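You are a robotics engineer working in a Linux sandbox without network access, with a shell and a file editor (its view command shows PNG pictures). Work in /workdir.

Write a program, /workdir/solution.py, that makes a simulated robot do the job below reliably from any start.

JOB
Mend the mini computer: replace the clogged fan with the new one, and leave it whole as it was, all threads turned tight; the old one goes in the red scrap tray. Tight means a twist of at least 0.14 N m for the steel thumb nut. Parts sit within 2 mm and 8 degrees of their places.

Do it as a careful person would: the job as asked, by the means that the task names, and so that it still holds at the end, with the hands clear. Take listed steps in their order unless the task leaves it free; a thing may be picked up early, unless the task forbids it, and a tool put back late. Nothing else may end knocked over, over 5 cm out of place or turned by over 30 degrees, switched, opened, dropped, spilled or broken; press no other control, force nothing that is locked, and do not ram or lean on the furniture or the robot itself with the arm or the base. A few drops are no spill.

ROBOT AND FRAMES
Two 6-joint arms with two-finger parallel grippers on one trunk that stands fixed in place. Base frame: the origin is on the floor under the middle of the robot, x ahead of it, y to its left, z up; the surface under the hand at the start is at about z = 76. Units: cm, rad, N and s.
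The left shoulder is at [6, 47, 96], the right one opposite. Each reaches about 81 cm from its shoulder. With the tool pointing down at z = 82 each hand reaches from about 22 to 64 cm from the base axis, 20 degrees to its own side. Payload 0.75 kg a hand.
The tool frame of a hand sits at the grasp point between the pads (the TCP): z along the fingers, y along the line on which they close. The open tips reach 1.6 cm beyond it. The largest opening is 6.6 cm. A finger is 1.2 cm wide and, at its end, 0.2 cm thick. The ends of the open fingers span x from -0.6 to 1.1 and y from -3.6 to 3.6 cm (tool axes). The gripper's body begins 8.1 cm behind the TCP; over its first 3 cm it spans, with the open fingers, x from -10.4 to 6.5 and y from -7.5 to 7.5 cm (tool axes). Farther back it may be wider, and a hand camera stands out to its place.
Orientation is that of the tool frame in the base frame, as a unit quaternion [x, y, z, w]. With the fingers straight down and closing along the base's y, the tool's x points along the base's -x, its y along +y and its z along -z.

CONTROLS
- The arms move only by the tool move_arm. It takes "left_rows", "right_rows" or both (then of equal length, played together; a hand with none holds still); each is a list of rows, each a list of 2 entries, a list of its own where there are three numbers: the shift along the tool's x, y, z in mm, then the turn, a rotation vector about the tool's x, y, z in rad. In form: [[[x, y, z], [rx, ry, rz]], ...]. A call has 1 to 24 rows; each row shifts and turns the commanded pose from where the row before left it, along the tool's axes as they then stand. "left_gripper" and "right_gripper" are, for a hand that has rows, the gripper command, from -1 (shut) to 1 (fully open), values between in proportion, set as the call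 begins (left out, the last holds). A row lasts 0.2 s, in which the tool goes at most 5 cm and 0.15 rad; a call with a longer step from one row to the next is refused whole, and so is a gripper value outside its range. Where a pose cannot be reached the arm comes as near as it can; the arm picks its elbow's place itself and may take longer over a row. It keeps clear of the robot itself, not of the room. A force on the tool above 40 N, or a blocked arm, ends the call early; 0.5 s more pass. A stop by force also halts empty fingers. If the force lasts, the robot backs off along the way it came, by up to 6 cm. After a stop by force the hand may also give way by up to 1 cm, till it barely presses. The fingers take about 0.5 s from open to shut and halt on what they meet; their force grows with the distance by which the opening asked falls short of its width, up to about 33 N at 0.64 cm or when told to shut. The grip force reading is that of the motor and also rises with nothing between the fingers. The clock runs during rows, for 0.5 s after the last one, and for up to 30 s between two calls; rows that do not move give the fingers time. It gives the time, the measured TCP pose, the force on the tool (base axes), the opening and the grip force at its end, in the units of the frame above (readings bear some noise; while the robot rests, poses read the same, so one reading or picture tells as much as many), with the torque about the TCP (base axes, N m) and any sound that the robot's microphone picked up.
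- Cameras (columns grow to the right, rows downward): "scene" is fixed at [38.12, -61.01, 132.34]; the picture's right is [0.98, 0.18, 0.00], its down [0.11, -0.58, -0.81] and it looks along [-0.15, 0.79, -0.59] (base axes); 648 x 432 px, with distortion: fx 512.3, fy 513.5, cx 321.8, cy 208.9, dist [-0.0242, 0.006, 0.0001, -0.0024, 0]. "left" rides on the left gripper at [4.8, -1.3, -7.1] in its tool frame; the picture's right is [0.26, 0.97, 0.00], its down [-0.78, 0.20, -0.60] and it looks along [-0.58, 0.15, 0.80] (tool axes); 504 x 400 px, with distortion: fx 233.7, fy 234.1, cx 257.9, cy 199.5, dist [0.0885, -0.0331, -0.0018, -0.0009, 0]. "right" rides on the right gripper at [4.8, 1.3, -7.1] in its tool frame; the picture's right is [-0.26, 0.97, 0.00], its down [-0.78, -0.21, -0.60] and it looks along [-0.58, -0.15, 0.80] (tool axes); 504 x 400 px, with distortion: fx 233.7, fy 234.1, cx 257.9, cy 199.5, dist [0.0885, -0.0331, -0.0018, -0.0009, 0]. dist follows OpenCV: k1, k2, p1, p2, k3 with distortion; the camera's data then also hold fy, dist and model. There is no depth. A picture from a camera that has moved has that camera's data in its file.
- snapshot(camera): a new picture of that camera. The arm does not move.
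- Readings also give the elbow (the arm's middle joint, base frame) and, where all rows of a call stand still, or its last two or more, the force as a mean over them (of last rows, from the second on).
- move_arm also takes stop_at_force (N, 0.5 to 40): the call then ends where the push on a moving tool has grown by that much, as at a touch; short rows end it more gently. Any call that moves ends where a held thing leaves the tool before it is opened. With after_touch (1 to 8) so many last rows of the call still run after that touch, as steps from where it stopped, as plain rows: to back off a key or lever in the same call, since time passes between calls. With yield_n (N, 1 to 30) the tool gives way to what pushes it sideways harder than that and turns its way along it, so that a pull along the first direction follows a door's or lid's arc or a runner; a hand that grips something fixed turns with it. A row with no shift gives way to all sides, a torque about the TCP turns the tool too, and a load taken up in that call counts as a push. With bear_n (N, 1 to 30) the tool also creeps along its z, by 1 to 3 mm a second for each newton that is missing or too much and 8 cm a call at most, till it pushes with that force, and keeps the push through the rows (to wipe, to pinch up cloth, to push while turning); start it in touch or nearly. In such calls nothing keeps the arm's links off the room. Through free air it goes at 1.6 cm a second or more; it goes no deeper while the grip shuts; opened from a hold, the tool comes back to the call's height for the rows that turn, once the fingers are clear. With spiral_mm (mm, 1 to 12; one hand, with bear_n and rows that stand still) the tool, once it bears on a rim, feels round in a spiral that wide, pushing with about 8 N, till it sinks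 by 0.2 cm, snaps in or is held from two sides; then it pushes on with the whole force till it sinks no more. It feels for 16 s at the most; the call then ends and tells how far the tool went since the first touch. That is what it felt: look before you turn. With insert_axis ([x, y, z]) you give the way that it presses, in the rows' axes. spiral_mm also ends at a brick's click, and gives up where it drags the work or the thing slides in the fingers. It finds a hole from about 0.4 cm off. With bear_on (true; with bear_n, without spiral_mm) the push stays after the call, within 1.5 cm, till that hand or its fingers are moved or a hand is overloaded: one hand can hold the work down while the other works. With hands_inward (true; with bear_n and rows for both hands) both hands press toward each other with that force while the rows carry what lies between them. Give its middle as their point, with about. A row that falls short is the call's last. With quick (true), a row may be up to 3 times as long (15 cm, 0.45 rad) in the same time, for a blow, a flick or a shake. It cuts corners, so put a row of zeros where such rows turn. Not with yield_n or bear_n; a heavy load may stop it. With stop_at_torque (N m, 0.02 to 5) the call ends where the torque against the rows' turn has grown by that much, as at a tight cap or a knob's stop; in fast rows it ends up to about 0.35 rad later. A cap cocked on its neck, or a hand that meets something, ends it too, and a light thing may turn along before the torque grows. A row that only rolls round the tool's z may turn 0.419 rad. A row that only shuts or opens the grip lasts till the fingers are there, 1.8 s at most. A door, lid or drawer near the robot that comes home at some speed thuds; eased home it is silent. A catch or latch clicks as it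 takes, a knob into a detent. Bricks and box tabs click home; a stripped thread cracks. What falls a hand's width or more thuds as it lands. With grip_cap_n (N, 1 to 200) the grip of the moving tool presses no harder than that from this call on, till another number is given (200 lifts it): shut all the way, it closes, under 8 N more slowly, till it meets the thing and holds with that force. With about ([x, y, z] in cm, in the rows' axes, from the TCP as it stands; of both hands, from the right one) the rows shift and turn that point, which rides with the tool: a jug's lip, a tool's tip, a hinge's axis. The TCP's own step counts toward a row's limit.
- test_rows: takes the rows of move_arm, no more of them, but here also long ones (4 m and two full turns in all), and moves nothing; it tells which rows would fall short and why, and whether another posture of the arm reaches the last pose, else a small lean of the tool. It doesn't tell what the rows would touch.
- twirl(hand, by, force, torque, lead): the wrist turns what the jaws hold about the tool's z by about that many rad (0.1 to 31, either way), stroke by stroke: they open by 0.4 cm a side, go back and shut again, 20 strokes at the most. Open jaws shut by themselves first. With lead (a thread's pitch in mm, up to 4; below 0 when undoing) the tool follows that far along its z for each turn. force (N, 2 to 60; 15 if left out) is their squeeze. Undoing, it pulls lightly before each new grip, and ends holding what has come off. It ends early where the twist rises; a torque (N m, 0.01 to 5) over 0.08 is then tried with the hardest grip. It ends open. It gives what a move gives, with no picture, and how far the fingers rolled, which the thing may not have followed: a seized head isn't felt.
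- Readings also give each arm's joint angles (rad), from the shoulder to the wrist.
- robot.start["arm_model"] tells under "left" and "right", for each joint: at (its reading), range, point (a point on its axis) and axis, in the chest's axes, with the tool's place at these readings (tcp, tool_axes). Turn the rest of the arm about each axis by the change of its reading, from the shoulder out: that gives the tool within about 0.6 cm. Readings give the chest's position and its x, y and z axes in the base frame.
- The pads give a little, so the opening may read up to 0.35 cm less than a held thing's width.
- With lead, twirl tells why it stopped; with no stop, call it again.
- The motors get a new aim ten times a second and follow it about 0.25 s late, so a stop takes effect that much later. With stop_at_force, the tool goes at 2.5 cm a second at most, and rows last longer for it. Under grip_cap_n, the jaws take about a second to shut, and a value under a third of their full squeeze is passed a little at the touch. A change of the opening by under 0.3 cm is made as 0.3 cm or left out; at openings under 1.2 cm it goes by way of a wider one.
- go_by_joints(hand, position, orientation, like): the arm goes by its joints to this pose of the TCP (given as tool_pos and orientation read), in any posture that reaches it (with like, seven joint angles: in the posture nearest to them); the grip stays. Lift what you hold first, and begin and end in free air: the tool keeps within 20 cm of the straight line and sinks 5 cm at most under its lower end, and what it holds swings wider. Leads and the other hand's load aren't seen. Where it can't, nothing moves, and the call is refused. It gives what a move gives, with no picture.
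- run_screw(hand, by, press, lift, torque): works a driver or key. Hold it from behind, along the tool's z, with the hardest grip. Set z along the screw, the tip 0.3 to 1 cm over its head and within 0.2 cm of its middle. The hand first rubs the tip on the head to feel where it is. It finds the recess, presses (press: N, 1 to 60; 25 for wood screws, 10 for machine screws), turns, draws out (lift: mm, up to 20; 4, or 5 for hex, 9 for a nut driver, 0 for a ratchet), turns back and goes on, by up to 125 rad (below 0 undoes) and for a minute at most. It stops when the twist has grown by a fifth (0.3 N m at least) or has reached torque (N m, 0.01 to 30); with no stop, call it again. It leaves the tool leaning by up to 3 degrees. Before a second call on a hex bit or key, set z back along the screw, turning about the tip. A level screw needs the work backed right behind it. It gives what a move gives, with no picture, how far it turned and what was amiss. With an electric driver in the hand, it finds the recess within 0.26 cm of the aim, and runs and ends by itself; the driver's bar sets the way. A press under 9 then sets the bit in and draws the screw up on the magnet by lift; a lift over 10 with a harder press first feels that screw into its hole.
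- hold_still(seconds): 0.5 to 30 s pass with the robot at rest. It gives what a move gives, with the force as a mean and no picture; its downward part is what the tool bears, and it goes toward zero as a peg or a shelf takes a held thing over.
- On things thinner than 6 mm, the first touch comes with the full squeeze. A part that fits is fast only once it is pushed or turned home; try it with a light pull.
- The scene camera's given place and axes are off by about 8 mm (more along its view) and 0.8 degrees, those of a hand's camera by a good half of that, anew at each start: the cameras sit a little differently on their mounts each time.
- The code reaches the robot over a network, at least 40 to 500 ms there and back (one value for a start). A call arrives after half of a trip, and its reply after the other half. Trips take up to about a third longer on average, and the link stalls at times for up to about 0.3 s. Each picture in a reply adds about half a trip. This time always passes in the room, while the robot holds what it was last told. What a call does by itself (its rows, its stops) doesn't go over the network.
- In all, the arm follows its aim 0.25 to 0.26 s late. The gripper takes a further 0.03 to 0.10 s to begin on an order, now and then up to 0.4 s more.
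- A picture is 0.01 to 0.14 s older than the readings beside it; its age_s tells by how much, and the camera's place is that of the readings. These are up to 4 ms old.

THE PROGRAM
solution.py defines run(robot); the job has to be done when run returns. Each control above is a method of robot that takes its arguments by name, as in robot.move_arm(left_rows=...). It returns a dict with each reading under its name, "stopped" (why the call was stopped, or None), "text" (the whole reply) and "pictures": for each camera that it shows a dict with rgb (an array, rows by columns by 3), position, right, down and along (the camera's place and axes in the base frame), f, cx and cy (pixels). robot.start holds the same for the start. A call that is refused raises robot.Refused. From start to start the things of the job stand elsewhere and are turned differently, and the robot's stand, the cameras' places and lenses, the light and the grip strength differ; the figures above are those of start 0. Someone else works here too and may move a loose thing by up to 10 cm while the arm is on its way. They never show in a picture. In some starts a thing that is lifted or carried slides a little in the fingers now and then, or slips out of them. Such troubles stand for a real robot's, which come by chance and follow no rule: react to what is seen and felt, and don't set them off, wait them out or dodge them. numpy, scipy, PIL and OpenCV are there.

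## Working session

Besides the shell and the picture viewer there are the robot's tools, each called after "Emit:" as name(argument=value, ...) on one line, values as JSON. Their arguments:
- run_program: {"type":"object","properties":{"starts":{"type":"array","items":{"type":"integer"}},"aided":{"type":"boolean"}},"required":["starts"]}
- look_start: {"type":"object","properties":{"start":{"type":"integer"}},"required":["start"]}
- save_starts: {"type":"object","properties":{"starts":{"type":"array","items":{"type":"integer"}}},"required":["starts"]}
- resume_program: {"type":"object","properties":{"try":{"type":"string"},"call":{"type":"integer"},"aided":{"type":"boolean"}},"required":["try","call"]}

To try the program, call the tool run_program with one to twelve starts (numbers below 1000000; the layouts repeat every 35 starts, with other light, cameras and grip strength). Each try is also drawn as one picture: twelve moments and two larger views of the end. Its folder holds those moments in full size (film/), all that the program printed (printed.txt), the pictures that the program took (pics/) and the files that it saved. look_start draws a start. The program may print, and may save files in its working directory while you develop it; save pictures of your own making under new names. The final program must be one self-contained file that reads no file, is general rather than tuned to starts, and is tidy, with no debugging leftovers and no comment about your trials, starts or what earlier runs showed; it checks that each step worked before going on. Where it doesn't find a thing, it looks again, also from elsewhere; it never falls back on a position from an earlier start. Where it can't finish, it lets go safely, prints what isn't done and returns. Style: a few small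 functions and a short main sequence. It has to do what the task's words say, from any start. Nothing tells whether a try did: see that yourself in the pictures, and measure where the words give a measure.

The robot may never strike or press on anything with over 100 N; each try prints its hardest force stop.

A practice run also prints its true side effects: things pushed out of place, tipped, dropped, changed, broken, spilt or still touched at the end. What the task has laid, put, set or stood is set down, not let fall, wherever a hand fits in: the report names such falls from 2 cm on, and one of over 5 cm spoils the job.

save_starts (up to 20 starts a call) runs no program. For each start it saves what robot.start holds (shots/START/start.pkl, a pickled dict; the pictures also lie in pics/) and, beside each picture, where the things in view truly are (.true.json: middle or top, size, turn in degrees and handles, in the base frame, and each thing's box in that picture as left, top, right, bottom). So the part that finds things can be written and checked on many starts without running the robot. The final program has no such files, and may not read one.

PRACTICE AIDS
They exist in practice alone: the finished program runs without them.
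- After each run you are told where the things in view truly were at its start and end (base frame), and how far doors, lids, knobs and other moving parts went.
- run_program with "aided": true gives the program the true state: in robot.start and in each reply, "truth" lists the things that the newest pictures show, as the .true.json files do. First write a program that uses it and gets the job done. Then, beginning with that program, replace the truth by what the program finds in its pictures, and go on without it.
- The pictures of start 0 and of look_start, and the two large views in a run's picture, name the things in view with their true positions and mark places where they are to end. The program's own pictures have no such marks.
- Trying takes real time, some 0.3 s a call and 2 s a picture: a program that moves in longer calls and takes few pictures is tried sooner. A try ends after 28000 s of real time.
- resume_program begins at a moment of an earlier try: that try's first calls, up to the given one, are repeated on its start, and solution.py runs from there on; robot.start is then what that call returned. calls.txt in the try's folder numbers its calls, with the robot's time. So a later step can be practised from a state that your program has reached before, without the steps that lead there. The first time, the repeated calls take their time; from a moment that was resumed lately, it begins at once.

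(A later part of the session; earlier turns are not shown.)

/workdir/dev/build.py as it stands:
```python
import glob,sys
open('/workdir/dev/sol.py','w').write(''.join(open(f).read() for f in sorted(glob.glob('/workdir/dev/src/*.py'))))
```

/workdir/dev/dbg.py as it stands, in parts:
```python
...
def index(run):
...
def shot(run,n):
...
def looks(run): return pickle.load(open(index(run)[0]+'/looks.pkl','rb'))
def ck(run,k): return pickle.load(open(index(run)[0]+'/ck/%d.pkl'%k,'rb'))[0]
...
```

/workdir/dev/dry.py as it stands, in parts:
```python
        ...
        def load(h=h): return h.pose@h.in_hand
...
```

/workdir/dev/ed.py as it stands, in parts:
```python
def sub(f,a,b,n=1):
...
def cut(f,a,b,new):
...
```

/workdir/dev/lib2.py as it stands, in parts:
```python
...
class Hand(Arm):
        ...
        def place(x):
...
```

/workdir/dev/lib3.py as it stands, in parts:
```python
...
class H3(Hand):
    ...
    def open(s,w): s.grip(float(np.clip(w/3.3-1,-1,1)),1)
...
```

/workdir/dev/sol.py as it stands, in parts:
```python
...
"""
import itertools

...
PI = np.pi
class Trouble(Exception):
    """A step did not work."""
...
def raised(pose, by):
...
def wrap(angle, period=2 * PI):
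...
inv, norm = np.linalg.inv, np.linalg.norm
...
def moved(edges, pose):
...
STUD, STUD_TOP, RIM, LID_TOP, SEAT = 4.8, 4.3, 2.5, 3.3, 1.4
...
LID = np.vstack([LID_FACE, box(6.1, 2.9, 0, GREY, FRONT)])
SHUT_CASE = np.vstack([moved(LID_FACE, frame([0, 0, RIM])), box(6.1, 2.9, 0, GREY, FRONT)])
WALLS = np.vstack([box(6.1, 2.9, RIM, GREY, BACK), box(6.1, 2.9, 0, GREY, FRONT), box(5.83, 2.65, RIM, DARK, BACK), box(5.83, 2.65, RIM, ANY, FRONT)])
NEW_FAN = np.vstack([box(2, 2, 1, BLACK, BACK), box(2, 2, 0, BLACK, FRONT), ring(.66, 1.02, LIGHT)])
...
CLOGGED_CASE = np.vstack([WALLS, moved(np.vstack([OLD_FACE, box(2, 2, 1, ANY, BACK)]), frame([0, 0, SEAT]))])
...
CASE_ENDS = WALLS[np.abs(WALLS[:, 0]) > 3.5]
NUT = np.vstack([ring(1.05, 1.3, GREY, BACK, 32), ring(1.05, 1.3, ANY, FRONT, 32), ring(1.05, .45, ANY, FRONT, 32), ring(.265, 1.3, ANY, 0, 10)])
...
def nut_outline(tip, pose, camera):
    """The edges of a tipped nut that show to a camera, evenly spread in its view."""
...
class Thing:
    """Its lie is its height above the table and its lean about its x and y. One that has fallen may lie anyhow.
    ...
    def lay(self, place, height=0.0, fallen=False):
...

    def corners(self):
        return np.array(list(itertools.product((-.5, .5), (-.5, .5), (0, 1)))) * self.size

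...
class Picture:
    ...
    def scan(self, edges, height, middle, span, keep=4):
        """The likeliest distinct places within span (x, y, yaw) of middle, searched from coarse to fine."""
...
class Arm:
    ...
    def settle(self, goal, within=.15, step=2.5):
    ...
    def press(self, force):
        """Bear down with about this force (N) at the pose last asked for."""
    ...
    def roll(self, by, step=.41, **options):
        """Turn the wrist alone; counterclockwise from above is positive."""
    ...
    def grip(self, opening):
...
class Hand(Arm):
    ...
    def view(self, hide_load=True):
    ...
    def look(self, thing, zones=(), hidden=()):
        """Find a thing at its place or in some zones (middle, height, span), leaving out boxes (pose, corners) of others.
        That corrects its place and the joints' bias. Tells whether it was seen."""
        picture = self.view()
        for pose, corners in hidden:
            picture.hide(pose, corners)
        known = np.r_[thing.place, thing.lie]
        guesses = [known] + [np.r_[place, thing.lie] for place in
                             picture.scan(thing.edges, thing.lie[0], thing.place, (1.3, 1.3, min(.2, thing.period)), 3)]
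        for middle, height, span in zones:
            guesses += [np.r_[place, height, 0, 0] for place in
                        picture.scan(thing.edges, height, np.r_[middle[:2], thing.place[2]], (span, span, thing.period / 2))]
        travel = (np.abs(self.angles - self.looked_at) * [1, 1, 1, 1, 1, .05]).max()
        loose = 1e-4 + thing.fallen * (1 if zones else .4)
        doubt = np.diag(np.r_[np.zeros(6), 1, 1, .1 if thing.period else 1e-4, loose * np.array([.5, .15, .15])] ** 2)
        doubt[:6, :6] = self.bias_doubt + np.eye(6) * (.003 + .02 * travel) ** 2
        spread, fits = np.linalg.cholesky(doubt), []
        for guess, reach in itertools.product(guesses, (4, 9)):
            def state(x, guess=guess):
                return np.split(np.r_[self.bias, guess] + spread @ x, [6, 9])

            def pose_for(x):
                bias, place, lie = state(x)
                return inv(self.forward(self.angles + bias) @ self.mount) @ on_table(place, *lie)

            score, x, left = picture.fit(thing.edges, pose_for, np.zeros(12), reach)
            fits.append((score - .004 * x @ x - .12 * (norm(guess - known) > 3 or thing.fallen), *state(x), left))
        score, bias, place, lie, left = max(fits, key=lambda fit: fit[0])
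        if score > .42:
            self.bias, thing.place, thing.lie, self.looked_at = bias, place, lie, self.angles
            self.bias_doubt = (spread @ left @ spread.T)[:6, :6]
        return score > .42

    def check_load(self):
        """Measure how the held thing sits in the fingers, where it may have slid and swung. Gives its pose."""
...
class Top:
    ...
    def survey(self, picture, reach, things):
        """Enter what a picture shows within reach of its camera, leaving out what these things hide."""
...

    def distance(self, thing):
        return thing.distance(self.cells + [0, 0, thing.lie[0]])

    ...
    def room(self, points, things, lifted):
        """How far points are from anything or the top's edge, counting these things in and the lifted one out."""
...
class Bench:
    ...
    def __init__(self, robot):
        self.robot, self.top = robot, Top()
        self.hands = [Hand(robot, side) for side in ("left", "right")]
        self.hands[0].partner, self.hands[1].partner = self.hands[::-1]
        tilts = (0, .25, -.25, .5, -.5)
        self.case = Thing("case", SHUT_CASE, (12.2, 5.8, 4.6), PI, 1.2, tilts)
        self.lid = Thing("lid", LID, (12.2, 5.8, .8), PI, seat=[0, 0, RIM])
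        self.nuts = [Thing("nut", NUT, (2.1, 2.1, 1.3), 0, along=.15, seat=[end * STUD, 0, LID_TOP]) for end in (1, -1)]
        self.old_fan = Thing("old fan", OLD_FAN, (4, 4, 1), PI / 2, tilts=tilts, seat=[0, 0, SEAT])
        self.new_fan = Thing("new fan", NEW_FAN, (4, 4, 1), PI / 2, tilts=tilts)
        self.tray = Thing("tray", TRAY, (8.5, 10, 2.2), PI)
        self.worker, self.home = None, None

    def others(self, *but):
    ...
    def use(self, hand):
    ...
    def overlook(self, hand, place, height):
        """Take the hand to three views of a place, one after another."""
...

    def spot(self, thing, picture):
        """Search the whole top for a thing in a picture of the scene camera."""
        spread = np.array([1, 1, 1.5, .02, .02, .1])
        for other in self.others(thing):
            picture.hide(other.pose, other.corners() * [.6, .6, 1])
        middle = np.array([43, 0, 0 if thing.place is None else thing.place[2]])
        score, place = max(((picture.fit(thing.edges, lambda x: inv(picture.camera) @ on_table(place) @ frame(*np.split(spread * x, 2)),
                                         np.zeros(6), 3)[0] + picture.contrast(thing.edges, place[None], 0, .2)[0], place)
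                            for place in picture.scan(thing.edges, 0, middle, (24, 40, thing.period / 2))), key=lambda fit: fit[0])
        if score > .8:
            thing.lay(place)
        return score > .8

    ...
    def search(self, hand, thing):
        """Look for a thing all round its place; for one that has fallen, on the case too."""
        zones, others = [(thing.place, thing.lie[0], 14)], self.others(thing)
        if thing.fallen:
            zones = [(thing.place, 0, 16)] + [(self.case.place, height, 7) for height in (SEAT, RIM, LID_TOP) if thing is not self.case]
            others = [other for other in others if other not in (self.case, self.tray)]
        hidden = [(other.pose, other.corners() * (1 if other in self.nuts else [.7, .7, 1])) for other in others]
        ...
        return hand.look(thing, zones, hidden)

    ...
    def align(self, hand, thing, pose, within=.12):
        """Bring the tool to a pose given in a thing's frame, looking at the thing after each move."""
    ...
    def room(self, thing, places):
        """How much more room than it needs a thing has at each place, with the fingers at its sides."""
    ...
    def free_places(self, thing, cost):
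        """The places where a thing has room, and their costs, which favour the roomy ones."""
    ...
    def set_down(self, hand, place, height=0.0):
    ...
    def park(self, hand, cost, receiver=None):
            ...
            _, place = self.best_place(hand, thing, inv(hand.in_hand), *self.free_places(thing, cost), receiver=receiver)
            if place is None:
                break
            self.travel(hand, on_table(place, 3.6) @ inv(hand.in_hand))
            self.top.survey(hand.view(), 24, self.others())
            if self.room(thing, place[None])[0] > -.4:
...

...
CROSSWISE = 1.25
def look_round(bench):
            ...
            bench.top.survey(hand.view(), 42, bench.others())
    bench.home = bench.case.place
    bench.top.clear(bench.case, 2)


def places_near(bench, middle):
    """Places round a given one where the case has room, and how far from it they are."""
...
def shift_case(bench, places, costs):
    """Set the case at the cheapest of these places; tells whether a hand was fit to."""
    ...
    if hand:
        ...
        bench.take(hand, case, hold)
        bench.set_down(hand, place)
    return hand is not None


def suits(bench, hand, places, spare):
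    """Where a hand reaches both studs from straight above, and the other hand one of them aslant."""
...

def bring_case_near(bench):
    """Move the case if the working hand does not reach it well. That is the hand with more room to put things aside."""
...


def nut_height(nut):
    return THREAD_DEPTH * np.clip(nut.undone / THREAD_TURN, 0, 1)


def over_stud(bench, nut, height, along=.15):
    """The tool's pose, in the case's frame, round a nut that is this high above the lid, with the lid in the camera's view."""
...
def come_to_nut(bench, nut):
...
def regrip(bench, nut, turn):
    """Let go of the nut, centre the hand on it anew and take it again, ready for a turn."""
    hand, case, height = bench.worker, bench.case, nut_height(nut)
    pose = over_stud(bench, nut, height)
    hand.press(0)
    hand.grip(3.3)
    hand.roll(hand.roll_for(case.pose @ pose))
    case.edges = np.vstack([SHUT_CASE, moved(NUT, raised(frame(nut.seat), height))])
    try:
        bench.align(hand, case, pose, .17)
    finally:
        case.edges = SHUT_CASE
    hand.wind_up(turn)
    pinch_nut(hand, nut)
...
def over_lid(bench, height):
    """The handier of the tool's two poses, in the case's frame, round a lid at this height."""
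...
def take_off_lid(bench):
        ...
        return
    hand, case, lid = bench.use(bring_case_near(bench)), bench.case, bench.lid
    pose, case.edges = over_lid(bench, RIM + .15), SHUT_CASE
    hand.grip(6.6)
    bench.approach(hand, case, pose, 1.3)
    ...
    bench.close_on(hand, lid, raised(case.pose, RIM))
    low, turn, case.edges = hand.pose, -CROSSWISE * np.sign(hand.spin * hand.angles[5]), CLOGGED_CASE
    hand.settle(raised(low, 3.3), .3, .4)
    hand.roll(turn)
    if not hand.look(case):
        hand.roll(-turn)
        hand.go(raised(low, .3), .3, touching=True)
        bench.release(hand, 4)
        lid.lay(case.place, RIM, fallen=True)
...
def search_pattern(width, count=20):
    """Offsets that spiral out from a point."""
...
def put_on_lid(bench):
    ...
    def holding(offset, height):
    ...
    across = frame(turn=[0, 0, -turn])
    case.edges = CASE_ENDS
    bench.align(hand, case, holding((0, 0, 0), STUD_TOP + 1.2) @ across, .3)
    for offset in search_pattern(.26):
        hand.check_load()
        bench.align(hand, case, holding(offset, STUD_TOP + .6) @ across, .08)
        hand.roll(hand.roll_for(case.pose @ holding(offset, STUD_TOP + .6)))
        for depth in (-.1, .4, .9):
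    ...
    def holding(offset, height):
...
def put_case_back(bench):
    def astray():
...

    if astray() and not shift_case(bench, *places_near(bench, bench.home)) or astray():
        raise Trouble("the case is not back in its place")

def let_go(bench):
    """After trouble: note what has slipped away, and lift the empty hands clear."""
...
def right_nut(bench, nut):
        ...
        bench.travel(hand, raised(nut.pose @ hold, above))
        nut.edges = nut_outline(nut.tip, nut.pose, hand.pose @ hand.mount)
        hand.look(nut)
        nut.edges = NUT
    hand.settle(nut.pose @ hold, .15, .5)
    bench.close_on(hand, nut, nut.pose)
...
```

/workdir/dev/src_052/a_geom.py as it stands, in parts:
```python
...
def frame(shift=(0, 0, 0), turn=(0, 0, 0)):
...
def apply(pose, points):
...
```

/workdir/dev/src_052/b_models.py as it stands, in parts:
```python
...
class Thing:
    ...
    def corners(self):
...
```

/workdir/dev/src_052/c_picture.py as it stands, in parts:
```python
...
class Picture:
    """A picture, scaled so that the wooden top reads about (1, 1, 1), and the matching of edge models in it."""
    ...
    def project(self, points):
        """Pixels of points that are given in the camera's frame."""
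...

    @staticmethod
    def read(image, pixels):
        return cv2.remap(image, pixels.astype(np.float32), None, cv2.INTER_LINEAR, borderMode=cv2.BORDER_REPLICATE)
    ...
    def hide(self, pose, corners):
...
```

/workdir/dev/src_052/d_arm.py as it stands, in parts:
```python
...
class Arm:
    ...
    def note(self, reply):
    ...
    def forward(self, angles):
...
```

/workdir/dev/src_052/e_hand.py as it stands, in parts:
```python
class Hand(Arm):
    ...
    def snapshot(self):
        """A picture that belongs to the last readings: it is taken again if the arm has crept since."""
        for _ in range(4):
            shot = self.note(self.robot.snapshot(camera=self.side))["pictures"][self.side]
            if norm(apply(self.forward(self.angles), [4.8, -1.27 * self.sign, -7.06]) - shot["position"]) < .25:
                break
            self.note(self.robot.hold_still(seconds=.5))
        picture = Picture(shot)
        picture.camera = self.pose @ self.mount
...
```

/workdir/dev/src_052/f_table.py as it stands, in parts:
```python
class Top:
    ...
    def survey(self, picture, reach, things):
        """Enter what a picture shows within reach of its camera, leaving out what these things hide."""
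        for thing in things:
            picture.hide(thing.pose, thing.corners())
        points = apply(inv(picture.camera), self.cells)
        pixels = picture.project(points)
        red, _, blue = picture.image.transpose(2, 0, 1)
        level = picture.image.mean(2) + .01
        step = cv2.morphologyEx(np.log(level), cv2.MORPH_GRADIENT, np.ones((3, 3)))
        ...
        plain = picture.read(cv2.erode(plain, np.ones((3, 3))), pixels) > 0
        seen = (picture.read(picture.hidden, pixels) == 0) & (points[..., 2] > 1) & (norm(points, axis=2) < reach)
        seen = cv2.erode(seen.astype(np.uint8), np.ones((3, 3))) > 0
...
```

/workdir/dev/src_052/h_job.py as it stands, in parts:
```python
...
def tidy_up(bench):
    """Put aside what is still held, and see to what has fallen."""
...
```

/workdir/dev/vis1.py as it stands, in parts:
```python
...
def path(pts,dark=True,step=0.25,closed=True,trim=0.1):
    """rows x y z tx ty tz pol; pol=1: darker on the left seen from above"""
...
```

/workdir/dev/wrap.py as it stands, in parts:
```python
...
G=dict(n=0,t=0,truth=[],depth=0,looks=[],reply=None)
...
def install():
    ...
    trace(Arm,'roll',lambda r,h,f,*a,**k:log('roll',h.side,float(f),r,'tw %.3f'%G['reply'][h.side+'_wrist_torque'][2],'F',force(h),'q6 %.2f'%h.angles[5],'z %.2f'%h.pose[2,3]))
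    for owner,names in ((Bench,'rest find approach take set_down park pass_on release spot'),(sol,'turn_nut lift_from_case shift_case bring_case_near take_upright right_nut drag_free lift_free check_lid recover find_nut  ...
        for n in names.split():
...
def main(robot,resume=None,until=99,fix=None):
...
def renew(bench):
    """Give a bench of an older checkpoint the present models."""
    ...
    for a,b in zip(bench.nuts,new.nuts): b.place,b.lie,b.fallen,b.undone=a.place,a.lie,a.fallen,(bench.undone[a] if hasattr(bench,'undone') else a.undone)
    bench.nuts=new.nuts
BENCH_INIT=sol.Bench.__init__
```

```bash
cd /workdir/dev; cat ed.py; python - <<'EOF'
from ed import *
sub('e','''            shot = self.note(self.robot.snapshot(camera=self.side))["pictures"][self.side]
            if norm(apply(self.forward(self.angles), [4.8, -1.27 * self.sign, -7.06]) - shot["position"]) < .25:
                break
            self.note(self.robot.hold_still(seconds=.5))
''','''            angles, shot = self.angles, self.note(self.robot.snapshot(camera=self.side))["pictures"][self.side]
            if norm(apply(self.forward(angles), [4.8, -1.27 * self.sign, -7.06]) - shot["position"]) > .25:
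                self.note(self.robot.hold_still(seconds=.5))
            if np.all(self.angles == angles):
                break
''')
cut('f','''        for thing in things:
            picture.hide(thing.pose, thing.corners())
        points = apply(inv(picture.camera), self.cells)''','''        seen = (picture.read(picture.hidden''','''        for thing in things:
            picture.hide(thing.pose, thing.corners() * (1 + .6 / thing.size))
        points = apply(inv(picture.camera), self.cells)
        pixels = picture.project(points)
        plain = picture.read(cv2.erode(picture.plain(), np.ones((3, 3))), pixels) > 0
''')
sub('c','''    @staticmethod
    def response(''','''    def plain(self):
        """Where bare wood shows. Faint edges and tints, as shadows and grain make them, count only if they join strong ones."""
        level = self.image.mean(2)
        red, _, blue = (cv2.blur(self.image, (3, 3)).transpose(2, 0, 1) - level) / (level + .1) * (self.shot["rgb"][..., 0] < 245)
        step = cv2.morphologyEx(np.log(level + .4), cv2.MORPH_GRADIENT, np.ones((3, 3)))
        odd = np.max([step / .1, blue / .11, red / .3, 4 - level / .07], 0) * (1 - self.hidden)
        parts = cv2.connectedComponents(np.uint8(odd > 1))[1]
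        return np.uint8(~np.isin(parts, parts[odd > 2]))

    def green(self, pose, points):
        """The share of some points of a model (camera frame) at which the green circuit board shows."""
        red, green, blue = self.read(self.image, self.project(apply(pose, points))[None])[0].T
        return np.mean(2 * green > 1.25 * (red + blue) + .02)

    @staticmethod
    def response(''')
EOF
sed -n 1,30p src/f_table.py; cat > t24.py <<'EOF'
from dbg import *
import collections
out=collections.defaultdict(list)
for r in sorted(glob.glob('/workdir/runs/052_start*')):
    run=r.split('/')[-1];L=looks(run)
    marks=[int(m.split(':')[1]) for m in open(r+'/printed.txt').read().split('cpu')[-1].split()[1:]]
    o=collections.defaultdict(list)
    for n,text,sh,cam,T,truth in L:
        name,s=text.rsplit(' ',1)
        if float(s)<.5 or name not in('lid','case'): continue
        k=np.searchsorted(marks,n,'right')-1
        if name=='case' and k not in (2,4,5): continue
        if name=='case' and n%3: continue
        p=Picture(shot(run,n))
        pts=np.array([[x,y,.8] for x in (-5,-4,-3,3,4,5) for y in (-1.8,-.9,.9,1.8)])
        if name=='case': T=T@frame([0,0,RIM])
        o[name+str(k if name=='case' else '')].append(round(p.green(T,pts),2))
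    print(run[4:],{k:(float(min(v)),float(np.median(v).round(2)),float(max(v))) for k,v in o.items()})
EOF
python build.py; python t24.py
```

```text
def sub(f,a,b,n=1):
    f='/workdir/dev/src/'+[x for x in __import__('os').listdir('/workdir/dev/src') if x.startswith(f)][0];s=open(f).read()
    assert s.count(a)>=1,('missing',a)
    assert n==0 or s.count(a)==n,('count',s.count(a),a)
    open(f,'w').write(s.replace(a,b))
def cut(f,a,b,new):
    f='/workdir/dev/src/'+[x for x in __import__('os').listdir('/workdir/dev/src') if x.startswith(f)][0];s=open(f).read()
    i=s.index(a);j=s.index(b,i+1) if b else len(s);open(f,'w').write(s[:i]+new+s[j:])
class Top:
    """A map of where the table top is bare."""

    CELL, CORNER = .25, np.array([18, -48])

    def __init__(self):
        self.cells = np.dstack([*(np.indices((220, 384)) * self.CELL + self.CORNER[:, None, None]), np.full((220, 384), TABLE)])
        self.bare = np.zeros((220, 384), bool)

    def survey(self, picture, reach, things):
        """Enter what a picture shows within reach of its camera, leaving out what these things hide."""
        for thing in things:
            picture.hide(thing.pose, thing.corners() * (1 + .6 / thing.size))
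        points = apply(inv(picture.camera), self.cells)
        pixels = picture.project(points)
        plain = picture.read(cv2.erode(picture.plain(), np.ones((3, 3))), pixels) > 0
        seen = (picture.read(picture.hidden, pixels) == 0) & (points[..., 2] > 1) & (norm(points, axis=2) < reach)
        seen = cv2.erode(seen.astype(np.uint8), np.ones((3, 3))) > 0
        self.bare[seen] = plain[seen]

    def greyness(self, picture, things):
        """By how much each cell of the bare top is greyer than all round it, as a stray nut makes it."""
        for thing in things:
            picture.hide(thing.pose, thing.corners())
        points = apply(inv(picture.camera), self.cells + [0, 0, 1.4])
        pixels = picture.project(points)
        red, _, blue = picture.image.transpose(2, 0, 1)
        grey = cv2.GaussianBlur(picture.read((blue - red) / (picture.image.mean(2) + .1) * (1 - picture.hidden), pixels), (0, 0), 1)
        around = cv2.dilate(grey, cv2.circle(np.zeros((15, 15), np.uint8), (7, 7), 7, 1))
        bare = cv2.morphologyEx(self.bare.astype(np.uint8), cv2.MORPH_CLOSE, np.ones((13, 13)))
start0 {'case2': (0.0, 0.0, 0.0), 'lid': (0.0, 0.0, 0.0), 'case4': (0.17, 0.54, 0.58), 'case5': (0.5, 0.5, 0.5)}
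start16 {'case2': (0.0, 0.0, 0.0), 'lid': (0.0, 0.0, 0.0)}
start18 {'case2': (0.0, 0.0, 0.0), 'lid': (0.96, 0.96, 0.96)}
start25 {'case2': (0.0, 0.0, 0.0), 'lid': (0.0, 0.0, 0.04), 'case4': (0.17, 0.17, 0.17), 'case5': (0.54, 0.54, 0.54)}
start27 {'case2': (0.0, 0.0, 0.0), 'lid': (0.0, 0.0, 0.0), 'case4': (0.38, 0.44, 0.5)}
start28 {'case2': (0.0, 0.0, 0.0), 'lid': (0.0, 0.0, 0.0), 'case4': (0.42, 0.55, 0.67), 'case5': (0.5, 0.52, 0.54)}
start29 {'case2': (0.0, 0.0, 0.0), 'lid': (0.0, 0.0, 0.0), 'case4': (0.29, 0.29, 0.29), 'case5': (0.5, 0.5, 0.5)}
start30 {'case2': (0.0, 0.0, 0.0), 'lid': (0.0, 0.0, 0.0)}Traceback (most recent call last):
  File "/workdir/dev/t24.py", line 14, in <module>
    p=Picture(shot(run,n))
              ~~~~^^^^^^^
  File "/workdir/dev/dbg.py", line 34, in shot
    f=index(run)[1][n];j=json.load(open(f[:-4]+'.json'));j['rgb']=cv2.imread(f)[...,::-1];return j
      ~~~~~~~~~~~~~^^^
KeyError: 411
```

```bash
cd /workdir/dev; python - <<'EOF'
from ed import *
sub('b','''SHUT_CASE = ''','''LID_SKIN = np.array(list(itertools.product((-5, -4, -3, 3, 4, 5), (-1.8, -.9, .9, 1.8), [.8])))
SHUT_CASE = ''')
sub('e','''            fits.append((score - .004 * x @ x - .12''','''            if thing.edges is LID:
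                score -= picture.green(pose_for(x), LID_SKIN)
            fits.append((score - .004 * x @ x - .12''')
sub('h','''    low, turn, case.edges = hand.pose, -CROSSWISE * np.sign(hand.spin * hand.angles[5]), CLOGGED_CASE
    hand.settle(raised(low, 3.3), .3, .4)
    hand.roll(turn)
    if not hand.look(case):
''','''    low, turn, case.edges = hand.pose, -CROSSWISE * np.sign(hand.spin * hand.angles[5]), CLOGGED_CASE
    hand.settle(raised(low, 3.3), .3, .4)
    hand.roll(turn)
    with case.seen_as(CASE_ENDS):
        stayed = hand.look(case)
    if not stayed:
''')
sub('h','''    hand, case, lid = bench.use(bring_case_near(bench)), bench.case, bench.lid
    pose, case.edges = over_lid(bench, RIM + .15), SHUT_CASE
''','''    bench.case.edges = SHUT_CASE
    hand, case, lid = bench.use(bring_case_near(bench)), bench.case, bench.lid
    pose = over_lid(bench, RIM + .15)
''')
sub('h','''    case.edges = np.vstack([SHUT_CASE, moved(NUT, raised(frame(nut.seat), height))])
    try:
        bench.align(hand, case, pose, .17)
    finally:
        case.edges = SHUT_CASE
''','''    with case.seen_as(np.vstack([SHUT_CASE, moved(NUT, raised(frame(nut.seat), height))])):
        bench.align(hand, case, pose, .17)
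''')
sub('h','''        nut.edges = nut_outline(nut.tip, nut.pose, hand.pose @ hand.mount)
        hand.look(nut)
        nut.edges = NUT
''','''        with nut.seen_as(nut_outline(nut.tip, nut.pose, hand.pose @ hand.mount)):
            hand.look(nut)
''')
sub('h','''    case.edges = CASE_ENDS
    bench.align(hand, case, holding((0, 0, 0), STUD_TOP + 1.2) @ across, .3)
    for offset in search_pattern(.26):
        hand.check_load()
        bench.align(hand, case, holding(offset, STUD_TOP + .6) @ across, .08)
''','''    with case.seen_as(CASE_ENDS):
        bench.align(hand, case, holding((0, 0, 0), STUD_TOP + 1.2) @ across, .3)
    for offset in search_pattern(.26):
        hand.check_load()
        with case.seen_as(CASE_ENDS):
            bench.align(hand, case, holding(offset, STUD_TOP + .6) @ across, .08)
''')
sub('b','''    def corners(self):''','''    @contextlib.contextmanager
    def seen_as(self, edges):
        usual, self.edges = self.edges, edges
        try:
            yield
        finally:
            self.edges = usual

    def corners(self):''')
sub('a','import itertools','import contextlib\nimport itertools')
# the case creeps round while its nuts are turned
sub('g','self.worker, self.home = None, None','self.worker = self.home = self.stand = None')
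sub('h','bench.home = bench.case.place','bench.home = bench.stand = bench.case.place')
sub('h','''        bench.set_down(hand, place)
    return hand is not None
''','''        bench.set_down(hand, place)
        bench.stand = case.place
    return hand is not None
''')
cut('h','def bring_case_near','def nut_height','''def has_crept(bench):
    """Whether the case, which turns a little with its nuts, has left its stand and come close to something."""
    case = bench.case
    return abs(wrap(case.place[2] - bench.stand[2])) > .2 and bench.room(case, case.place[None])[0] < .3


def bring_case_near(bench):
    """Move the case if it has crept or the working hand does not reach it well. That is the hand with more room to put things aside."""
    parking, _ = bench.free_places(bench.lid, lambda places: 0)
    hands = sorted(bench.hands, key=lambda hand: -(norm(parking[:, :2] - hand.shoulder, axis=1) < 56).sum())
    for hand in [bench.worker] if bench.worker else hands:
        places, costs = places_near(bench, bench.stand)
        fit, near = suits(bench, hand, places, 2.5), suits(bench, hand, bench.case.place[None], 0)[0]
        if near and not has_crept(bench) or shift_case(bench, places[fit], costs[fit]) or near:
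            bench.worker = hand
            return hand
    raise Trouble("the case cannot be brought within reach")


''')
sub('h','''    hand, case, height = bench.worker, bench.case, nut_height(nut)
    pose = over_stud(bench, nut, height)
    hand.press(0)
''','''    hand, case, height = bench.worker, bench.case, nut_height(nut)
    hand.press(0)
    if has_crept(bench):
        hand.grip(3.3)
        come_to_nut(bench, nut)
    pose = over_stud(bench, nut, height)
''')
cut('h','    if astray() and not shift_case','def let_go','''    if astray():
        bench.survey(bench.use(bench.worker), bench.case)
        shift_case(bench, *places_near(bench, bench.home))
    if astray():
        raise Trouble("the case is not back in its place")


''')
sub('g','''    def spot(self''','''    def survey(self, hand, thing):
        """Map the top round a thing anew."""
        for _ in self.overlook(hand, thing.place, 11):
            if self.search(hand, thing):
                self.top.survey(hand.view(), 30, self.others())

    def spot(self''')
sub('g','''            if place is None:
                break
''','''            if place is None:
                self.top.forget_specks()
                continue
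''')
sub('f','''    def distance(self, thing):''','''    def forget_specks(self):
        self.bare = cv2.morphologyEx(np.uint8(self.bare), cv2.MORPH_CLOSE, np.ones((4, 4))) > 0

    def distance(self, thing):''')
EOF
python build.py; cat > t25.py <<'EOF'
from dbg import *
import sol
for a in sys.argv[1:]:
  run,ns=a.split(':');ns=list(map(int,ns.split(',')))
  for n,name,h,a in pickle.load(open(index(run)[0]+'/calls.pkl','rb')):
    if name!='look' or n not in ns: continue
    def snap(h=h,n=n):
        p=Picture(shot(run,n));p.camera=h.pose@h.mount;return p
    h.snapshot=snap;t=a[0];t.edges=sol.LID if t.name=='lid' else t.edges
    fit=Picture.fit;best=[]
    print(n,h.look(*a),t.place,t.lie)
EOF
python t25.py 052_start18:342,344
```

```text
342 False [44.76 13.58  1.92] [2.5 0.  0. ]
344 False [44.76 13.58  1.92] [2.5 0.  0. ]
```

```bash
cd /workdir/dev; python - <<'EOF'
from ed import *
sub('e','''        for middle, height, span in zones:
            guesses += [np.r_[place, height, 0, 0] for place in
                        picture.scan(thing.edges, height, np.r_[middle[:2], thing.place[2]], (span, span, thing.period / 2))]
''','''        for middle, span, height, lean in zones:
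            edges, spans = moved(thing.edges, frame(turn=[lean, 0, 0])), (span, span, PI if lean else thing.period / 2)
            guesses += [np.r_[place, height, lean, 0] for place in picture.scan(edges, height, np.r_[middle[:2], thing.place[2]], spans)]
''')
sub('e','in some zones (middle, height, span)','in some zones (middle, span, height, lean)')
sub('g','''        zones, others = [(thing.place, thing.lie[0], 14)], self.others(thing)
        if thing.fallen:
            zones = [(thing.place, 0, 16)] + [(self.case.place, height, 7) for height in (SEAT, RIM, LID_TOP) if thing is not self.case]
''','''        zones, others = [(thing.place, 14, thing.lie[0], 0)], self.others(thing)
        if thing.fallen:
            zones = [(thing.place, 16, 0, 0)] + [(self.case.place, 7, height, 0) for height in (SEAT, RIM, LID_TOP) if thing.seat]
            zones += [(self.case.place, span, height, .5) for span, height in ((9, 1.3), (4, 3.6)) if thing is self.lid]
''')
sub('g','''self.new_fan = Thing("new fan", NEW_FAN, (4, 4, 1), PI / 2, tilts=tilts)''','''self.new_fan = Thing("new fan", NEW_FAN, (4, 4, 1), PI / 2, tilts=tilts)''')
sub('g','if thing.seat]','if thing is not self.case]')
sub('g','on the case too."""','on and against the case too."""')
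EOF
python build.py; cat > t25.py <<'EOF'
from dbg import *
import sol
for a in sys.argv[1:]:
  run,ns=a.split(':');ns=list(map(int,ns.split(',')))
  for n,name,h,a in pickle.load(open(index(run)[0]+'/calls.pkl','rb')):
    if name!='look' or n not in ns: continue
    def snap(h=h,n=n):
        p=Picture(shot(run,n));p.camera=h.pose@h.mount;return p
    h.snapshot=snap;t=a[0];t.edges=sol.LID if t.name=='lid' else t.edges
    z=[(m,s,hh,0) for m,hh,s in a[1]];z+=[(z[1][0],9,1.3,.5),(z[1][0],4,3.6,.5)];t0=time.time()
    print(n,h.look(t,z,a[2]),t.place,t.lie,time.time()-t0)
EOF
python t25.py 052_start18:342,344
```

```text
342 True [49.58 14.45  1.92] [1.43 0.54 0.01] 3.148834228515625
344 True [49.56 14.44  1.92] [1.36 0.54 0.01] 3.0572004318237305
```

```bash
cd /workdir/dev; python - <<'EOF'
s=open('wrap.py').read()
s=s.replace("    bench.nuts=new.nuts\n","    bench.nuts=new.nuts\n    if not hasattr(bench,'stand'): bench.stand=bench.case.place\n")
s=s.replace("'turn_nut lift_from_case","'come_to_nut turn_nut lift_from_case")
open('wrap.py','w').write(s)
EOF
cat > /workdir/solution.py <<'EOF'
import sys
sys.path.insert(0,'/workdir/dev')
import wrap
def fix(b):
    wrap.renew(b);b.lid.lay(b.case.place,2.5,fallen=True);b.case.edges=wrap.CLOGGED_CASE;wrap.G['skip']=3
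    f=wrap.sol.take_off_lid
    def take_off_lid(bench):
        wrap.sol.tidy_up(bench);f(bench)
    wrap.sol.take_off_lid=take_off_lid
def run(robot):
    wrap.main(robot,resume=('052_start18',4),until=5,fix=fix)
EOF
```

```text
(no output)
```

Emit:
resume_program(try="052_start18", call=391, aided=true)

```text
start 18: the program ran to its end; ended at 866 s after 127 calls; force stops 1, the hardest at 40 N; side effects: none; picture: runs/053_start18/film.png
truly, at the start (base frame, cm): mini computer case middle [44.4, 10.7, 78.1], turned -96.0 degrees; vented lid middle [44.4, 10.7, 78.9], turned -96.0 degrees; new fan middle [35.2, 12.0, 76.5], turned -145.0 degrees; steel thumb nut middle [44.9, 15.5, 80.0], turned -96.0 degrees; steel thumb nut middle [43.9, 6.0, 80.0], turned -96.0 degrees; clogged fan middle [44.4, 10.7, 77.9], turned -96.0 degrees; red scrap tray top [38.1, -6.5, 76.4], turned 166.0 degrees; red scrap tray middle [38.1, -6.5, 77.1], turned 166.0 degrees; empty white reel middle [53.5, -4.5, 77.2], turned -70.0 degrees; mug middle [63.0, -12.0, 80.7], turned -120.0 degrees; kitchen scale tare button middle [62.4, 2.5, 77.9], slid to -0.0 (shut 0.0, open 0.2); lid middle [77.0, -13.0, 97.0], turned -70.0 degrees; top desk drawer middle [48.5, 3.1, 61.8], slid to 0.0 (shut 0.0, open 36.0)
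truly, at the end (base frame, cm): mini computer case middle [44.4, 12.7, 78.1], turned -70.0 degrees; vented lid middle [51.8, 25.3, 76.4], turned -119.0 degrees; new fan middle [35.2, 12.0, 76.5], turned -145.0 degrees; steel thumb nut middle [36.5, 18.2, 76.6], turned 144.0 degrees; steel thumb nut middle [34.8, 24.4, 76.6], turned -170.0 degrees; clogged fan middle [38.4, -6.5, 76.9], turned 92.0 degrees; red scrap tray top [38.1, -6.5, 76.4], turned 166.0 degrees; red scrap tray middle [38.1, -6.5, 77.1], turned 166.0 degrees; empty white reel middle [53.5, -4.5, 77.2], turned -70.0 degrees; top desk drawer middle [48.5, 3.1, 61.8], slid to 0.0 (shut 0.0, open 36.0); middle desk drawer middle [48.5, 3.1, 40.3], slid to 0.0 (shut 0.0, open 36.0)
truly, parts that move: kitchen scale tare button slides from 0 (shut) to 2 (open) mm: -0 at the start, -0 to -0 on the way, -0 at the end; top desk drawer slides from 0 (shut) to 360 (open) mm: 0 at the start, 0 to 0 on the way, 0 at the end; soldering switch slides from 0 (shut) to 12 (open) mm: 0 at the start, 0 to 0 on the way, 0 at the end; middle desk drawer slides from 0 (shut) to 360 (open) mm: 0 at the start, 0 to 0 on the way, 0 at the end
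417 take off lid: stopped in row 10 (left hand): the force on the tool passed its limit at 40 N (the readings are from after the stop); the commanded pose is now the measured one
438 scrap old fan: a pose is out of reach
calls 518 t 865.5 cpu 20 3:391 4:432
```

```bash
cd /workdir/dev; awk '$1>=391 && $1<=470' /workdir/runs/053_start18/log.txt | sed 's/  */ /g' | cut -c1-160; ls /workdir/runs/053_start18/v | tr '\n' ' '
```

```text
 391 0.0 === STEP 3 take_off_lid
 391 0.0 tidy_up 
 391 0.0 let_go 
 392 614.0 press left 0 F -1.2 z 81.66
 393 614.8 grip left 7.59 6.59
 394 617.2 recover lid
 394 617.2 rest right
 395 618.0 grip left 6.6 6.59
 396 623.4 find left lid
 397 623.4 look left lid True s 0.67 n 282 [51.28 14.15 1.87] [1.34 0.54 0.08] err [ 1.48 -0.05 1.34] -2.7 tilt 26 tool [ 3.01 11.81 4.16]
 397 623.4 lift_free lid
 397 623.4 take left lid [0.84 0. 1.72]
 397 623.4 rest right
 398 627.3 grip left 7.3 6.59
 398 627.3 approach left lid [0.84 0. 1.72] 1.2
 400 636.4 find left lid
 401 636.4 look left lid True s 0.92 n 242 [50.14 14.7 1.92] [1.45 0.45 0.02] err [0.34 0.5 1.45] -0.8 tilt 26 tool [0.04 1.01 5.93]
 404 643.0 look left lid True s 0.87 n 244 [50.16 14.68 1.92] [1.45 0.46 0.01] err [0.36 0.48 1.45] -0.9 tilt 26 tool [0.87 0.11 3.05]
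 406 645.1 look left lid True s 0.82 n 239 [50.12 14.65 1.92] [1.43 0.45 0.01] err [0.32 0.45 1.43] -1.0 tilt 26 tool [0.78 0. 1.93]
 407 646.8 grip left 0 5.74
 408 649.6 park left 
 414 668.7 set_down left [46. 29. 3.67]
 415 668.7 load left lid s 0.71 n 194 [0.09 0. 2.02] at [46. 29.15 79.68] tilt 8.8 err [0.5 0.55 1.08] -0.5 tilt 9
 417 674.7 !! move_arm [] stopped in row 10 (left hand): the force on the tool passed its limit at 40 N (the readings are from after the stop); the commanded po
 417 674.7 PRINT take off lid: stopped in row 10 (left hand): the force on the tool passed its limit at 40 N (the readings are from after the stop); the command
 417 674.7 tidy_up 
 417 674.7 let_go 
 417 674.7 rest right
 417 674.7 park left 
 422 687.6 set_down left [52. 26. 1.05]
 423 687.6 load left lid s 0.73 n 199 [ 0.01 -0. 2.11] at [51.42 25.86 78.19] tilt 2.1 err [0.42 0.56 0.29] -1.2 tilt 2
 425 691.6 release left 3.3
 426 692.6 press left 0 F -3.0 z 78.11
 427 693.6 grip left 6.6 6.59
 429 695.6 look left lid True s 0.86 n 264 [52.21 25.93 1.05] err [ 0.41 0.63 -0. ] -1.0 tilt 0 tool [ 0.92 -0.17 5.83]
 429 695.6 tidy_up 
 429 695.6 let_go 
 430 697.1 press left 0 F -1.2 z 81.84
 431 697.9 grip left 7.59 6.59
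 432 700.3 === STEP 4 scrap_old_fan
 432 700.3 pull_old_fan 
 432 700.3 bring_case_near 
 432 700.3 plan_pull 
 432 700.3 rest left
 434 705.3 grip right 5 5.0
 434 705.3 approach right case [-5.05 0.94 4.25] 2.2
 437 717.7 find right case
 438 717.7 look right case True s 0.76 n 190 [41.09 20.98 2.04] err [-0.31 0.08 -0. ] 0.8 tilt 0 tool [-13.2 1.93 9.66]
 438 717.7 PRINT scrap old fan: a pose is out of reach
 438 717.7 tidy_up 
 438 717.7 let_go 
 439 719.7 press right 0 F 0.4 z 85.57
 440 720.7 grip right 6.0 5.99
 441 723.1 pull_old_fan 
 441 723.1 bring_case_near 
 441 723.1 shift_case 
 441 723.1 take left case [0.38 0. 2.8 ]
 441 723.1 rest right
 445 736.8 grip left 7.3 6.59
 445 736.8 approach left case [0.38 0. 2.8 ] 4.0
 446 741.3 find left case
 447 741.3 look left case True s 0.79 n 263 [41.95 21.2 2. ] err [0.55 0.3 0. ] -1.2 tilt 0 tool [0.61 1.02 9.8 ]
 450 745.5 look left case True s 0.77 n 284 [41.94 21.31 2.01] err [0.54 0.41 0. ] -0.8 tilt 0 tool [ 0.17 -0.08 6.83]
 452 747.3 look left case True s 0.77 n 277 [41.96 21.29 2.01] err [0.56 0.39 0. ] -0.9 tilt 0 tool [0.41 0.1 6.6 ]
 454 750.1 look left case True s 0.68 n 262 [41.95 21.34 2.01] err [0.55 0.44 0. ] -1.0 tilt 0 tool [ 0.3 -0.01 2.9 ]
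 455 752.0 grip left 0 5.78
 455 752.0 set_down left [44.89 13.31 1.92]
 456 752.0 load left case s 0.67 n 230 [ 0.3 -0.01 2.87] at [41.94 21.27 76.03] tilt 0.2 err [0.54 0.37 0.03] -1.0 tilt 0
 462 762.9 release left 7.1
 463 763.9 press left 0 F -2.8 z 78.95
 464 764.6 grip left 6.6 6.59
 466 767.5 look left case True s 0.78 n 289 [44.98 13.2 1.91] err [ 0.58 0.4 -0. ] -0.4 tilt 0 tool [ 0.21 -0.01 10.24]
 466 767.5 plan_pull 
 466 767.5 rest left
 468 773.5 grip right 5 5.0
 468 773.5 approach right case [-5.05 0.94 4.25] 2.2
0397.jpg 0401.jpg 0404.jpg 0406.jpg 0415.jpg 0423.jpg 0429.jpg 0438.jpg 0447.jpg 0450.jpg 0452.jpg 0454.jpg 0456.jpg 0466.jpg 0472.jpg 0474.jpg 0476.jpg 0478.jpg 0487.jpg 0489.jpg 0491.jpg 0493.jpg 0509.jpg 0511.jpg 0512.jpg 0518.jpg 
```

```bash
cd /workdir/dev; python pv.py .5 3 053_start18:406 053_start18:409 053_start18:414 053_start18:415 053_start18:423 053_start18:429; sed -n 405,420p /workdir/runs/053_start18/calls.txt | cut -c1-200
```

```text
405 645.1 s move_arm
406 645.2 s snapshot
407 646.8 s move_arm
408 649.6 s move_arm
409 651.5 s move_arm
410 656.9 s move_arm
411 662.3 s move_arm
412 666.7 s move_arm
413 668.7 s move_arm
414 668.8 s snapshot
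415 669.0 s snapshot
416 672.2 s move_arm
417 674.7 s move_arm
418 676.4 s move_arm
419 677.8 s move_arm
420 683.2 s move_arm
```

View /workdir/dev/o.png

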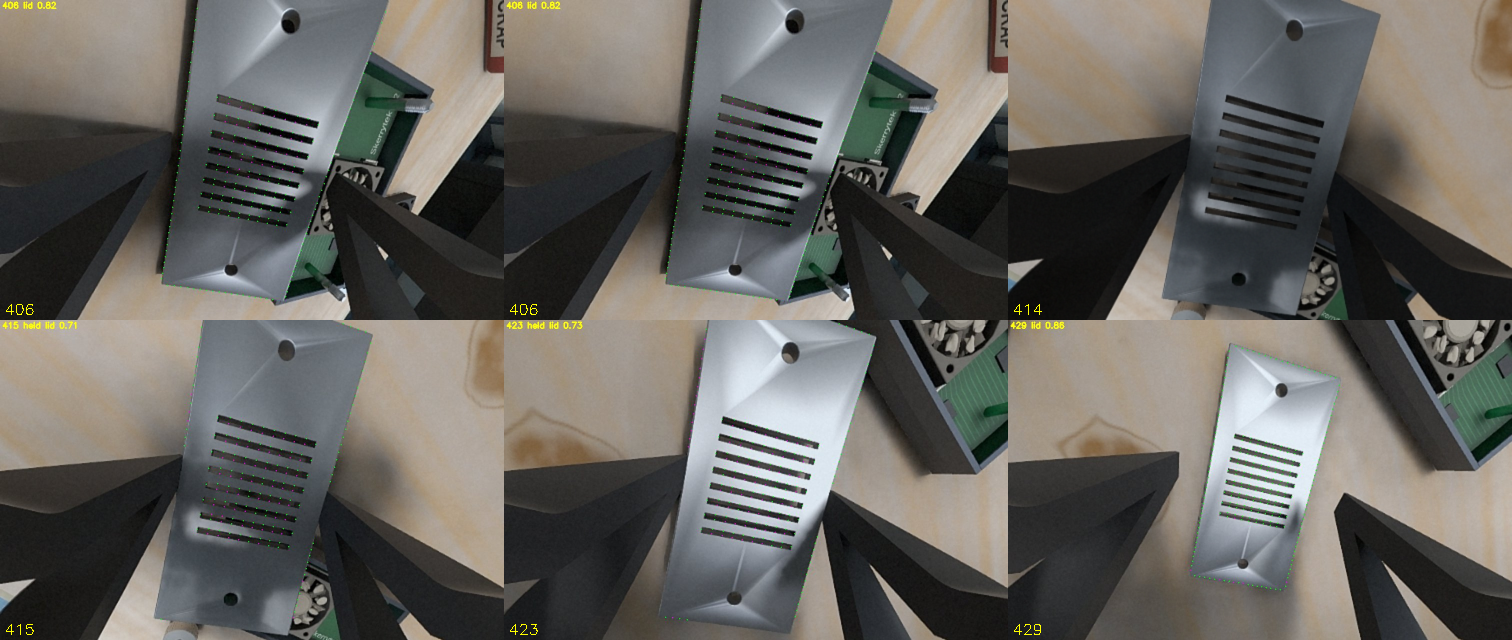

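```bash
cd /workdir/dev; python - <<'EOF'
from dbg import *
b=ck('053_start18',4);h=b.hands[0]
for g in pickle.load(open('/workdir/runs/053_start18/gos.pkl','rb')):
    if 404<=g['n']<=420:
        P=h.forward(g['end']+h.bias);print(g['n']+1,apply(P,[.4,0,1.6]),'z axis',P[:3,2],'y',P[:3,1],'wanted',apply(h.forward(g['wanted']+h.bias),[.4,0,1.6]))
for n,text,sh,cam,T,truth in looks('053_start18'):
    print(n,[(x['name'][:6],x['centre'],x['yaw'],x['tilt']) for x in truth if x['name'] in('mini computer case','vented lid') and 'centre' in x])
    if n>430: break
EOF
ls /workdir/runs/053_start18/film
```

```text
405 [50.37 14.67 77.89] z axis [-0.28 -0.43 -0.86] y [-0.85 -0.3   0.43] wanted [50.32 14.73 77.77]
408 [50.03 14.63 79.87] z axis [ 0.11 -0.28 -0.95] y [-0.94 -0.34 -0.01] wanted [50.17 14.56 79.89]
409 [49.93 14.67 82.46] z axis [ 0.11 -0.28 -0.95] y [-0.94 -0.34 -0.01] wanted [50.03 14.64 82.57]
410 [46.15 28.84 82.93] z axis [ 0.27  0.14 -0.95] y [ 0.5  -0.87  0.01] wanted [46.16 29.04 82.61]
413 [46.21 29.18 80.26] z axis [ 0.26  0.16 -0.95] y [ 0.5  -0.87 -0.01] wanted [46.13 28.98 80.2 ]
416 [47.22 28.94 78.97] z axis [ 0.42  0.22 -0.88] y [ 0.49 -0.87  0.02] wanted [46.14 28.95 77.2 ]
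417 [47.31 28.86 78.81] z axis [ 0.43  0.21 -0.88] y [ 0.49 -0.87  0.03] wanted [47.31 28.86 78.81]
418 [46.77 28.99 79.23] z axis [ 0.41  0.22 -0.89] y [ 0.49 -0.87  0.01] wanted [47.31 28.87 80.42]
419 [47.25 28.58 80.4 ] z axis [ 0.43  0.2  -0.88] y [ 0.48 -0.87  0.04] wanted [47.31 28.87 80.42]
420 [51.38 25.77 78.82] z axis [-0.25 -0.37 -0.89] y [-0.86  0.5   0.03] wanted [51.95 25.93 80.12]
397 [('mini c', [44.2, 13.1, 78.1], -69.0, 0), ('vented', [49.8, 14.2, 77.6], -69.0, 26)]
401 [('mini c', [44.2, 13.1, 78.1], -69.0, 0), ('vented', [49.8, 14.2, 77.6], -69.0, 26)]
404 [('mini c', [44.2, 13.1, 78.1], -69.0, 0), ('vented', [49.8, 14.2, 77.6], -69.0, 26)]
406 [('mini c', [44.2, 13.1, 78.1], -69.0, 0), ('vented', [49.8, 14.2, 77.6], -69.0, 26)]
415 [('mini c', [42.3, 21.7, 78.1], -75.0, 0), ('vented', [45.5, 28.6, 79.9], 31.0, 9)]
423 [('mini c', [41.4, 20.9, 78.1], -64.0, 0), ('vented', [51.0, 25.3, 78.5], -119.0, 2)]
429 [('mini c', [41.4, 20.9, 78.1], -64.0, 0), ('vented', [51.8, 25.3, 76.4], -119.0, 0)]
438 [('mini c', [41.4, 20.9, 78.1], -64.0, 0), ('vented', [51.8, 25.3, 76.4], -119.0, 0)]
00_0s.png
01_38s.png
02_76s.png
03_102s.png
04_144s.png
05_203s.png
06_281s.png
07_389s.png
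08_543s.png
09_636s.png
10_750s.png
11_866s.png
```

```bash
cat > /workdir/solution.py <<'EOF'
def run(robot):
    r=robot.snapshot(camera="scene")
    print([(x['name'][:6],x['centre'],x['yaw'],x['tilt']) for x in r['truth'] if x['name'] in('mini computer case','vented lid') and 'centre' in x])
EOF
```

```text
(no output)
```

Emit:
resume_program(try="053_start18", call=409, aided=true)

```text
start 18: the program ran to its end; ended at 652 s after 1 calls; force stops 0; side effects: none; picture: runs/054_start18/film.png
truly, at the start (base frame, cm): mini computer case middle [44.4, 10.7, 78.1], turned -96.0 degrees; vented lid middle [44.4, 10.7, 78.9], turned -96.0 degrees; new fan middle [35.2, 12.0, 76.5], turned -145.0 degrees; steel thumb nut middle [44.9, 15.5, 80.0], turned -96.0 degrees; steel thumb nut middle [43.9, 6.0, 80.0], turned -96.0 degrees; clogged fan middle [44.4, 10.7, 77.9], turned -96.0 degrees; red scrap tray top [38.1, -6.5, 76.4], turned 166.0 degrees; red scrap tray middle [38.1, -6.5, 77.1], turned 166.0 degrees; empty white reel middle [53.5, -4.5, 77.2], turned -70.0 degrees; mug middle [63.0, -12.0, 80.7], turned -120.0 degrees; kitchen scale tare button middle [62.4, 2.5, 77.9], slid to -0.0 (shut 0.0, open 0.2); lid middle [77.0, -13.0, 97.0], turned -70.0 degrees; top desk drawer middle [48.5, 3.1, 61.8], slid to 0.0 (shut 0.0, open 36.0)
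truly, at the end (base frame, cm): mini computer case middle [44.0, 13.0, 78.1], turned -69.0 degrees; vented lid middle [50.3, 14.3, 76.4], turned -69.0 degrees; new fan middle [35.2, 12.0, 76.5], turned -145.0 degrees; steel thumb nut middle [36.5, 18.2, 76.6], turned 144.0 degrees; steel thumb nut middle [34.8, 24.4, 76.6], turned -170.0 degrees; clogged fan middle [44.0, 13.0, 77.9], turned -69.0 degrees; red scrap tray top [38.1, -6.5, 76.4], turned 166.0 degrees; empty white reel middle [53.5, -4.5, 77.2], turned -70.0 degrees; kitchen scale middle [71.0, 8.0, 76.9], turned -90.0 degrees; top desk drawer middle [48.5, 3.1, 61.8], slid to 0.0 (shut 0.0, open 36.0); red scrap tray middle [38.1, -6.5, 77.1], turned 166.0 degrees; water bottle middle [77.0, -13.0, 86.6], turned -70.0 degrees
truly, parts that move: kitchen scale tare button slides from 0 (shut) to 2 (open) mm: -0 at the start, -0 to -0 on the way, -0 at the end; top desk drawer slides from 0 (shut) to 360 (open) mm: 0 at the start, 0 to 0 on the way, 0 at the end; middle desk drawer slides from 0 (shut) to 360 (open) mm: 0 at the start, 0 to 0 on the way, 0 at the end
[('mini c', [44.0, 13.0, 78.1], -69.0, 0), ('vented', [50.3, 14.3, 76.4], -69.0, 0)]
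```

```bash
cd /workdir/dev; cat sol_wrap.py; cp sol_wrap.py /workdir/solution.py; python build.py; cat summ.py | head -40; (timeout 500 python dry.py 1 bad 3 16 25 32 2>&1 | tail -12)
```

```text
import sys
sys.path.insert(0,'/workdir/dev')
import wrap
def run(robot):
    wrap.main(robot)
import json,pickle,numpy as np
for s in range(35):
    th={}
    for c in ['scene','left','right']:
        for t in json.load(open(f'shots/{s}/pics/000_{c}.true.json'))['things']:
            if 'centre' in t: th[(t['name'],tuple(t['centre']))]=t
    d=pickle.load(open(f'shots/{s}/start.pkl','rb'))
    print(s,'L',d['left_tool_pos'],'R',d['right_tool_pos'],'cam',d['pictures']['scene']['position'],d['pictures']['scene']['along'])
    for (n,c),t in th.items():
        if any(k in n for k in ['fan','case','nut','tray','lid']):
            print('    ',n,c,t.get('size'),t.get('yaw'),t.get('foot_top_z'))
    print('      other:',[(n,c[:2]) for (n,c) in th if not any(k in n for k in ['fan','case','nut','tray','lid'])])
```

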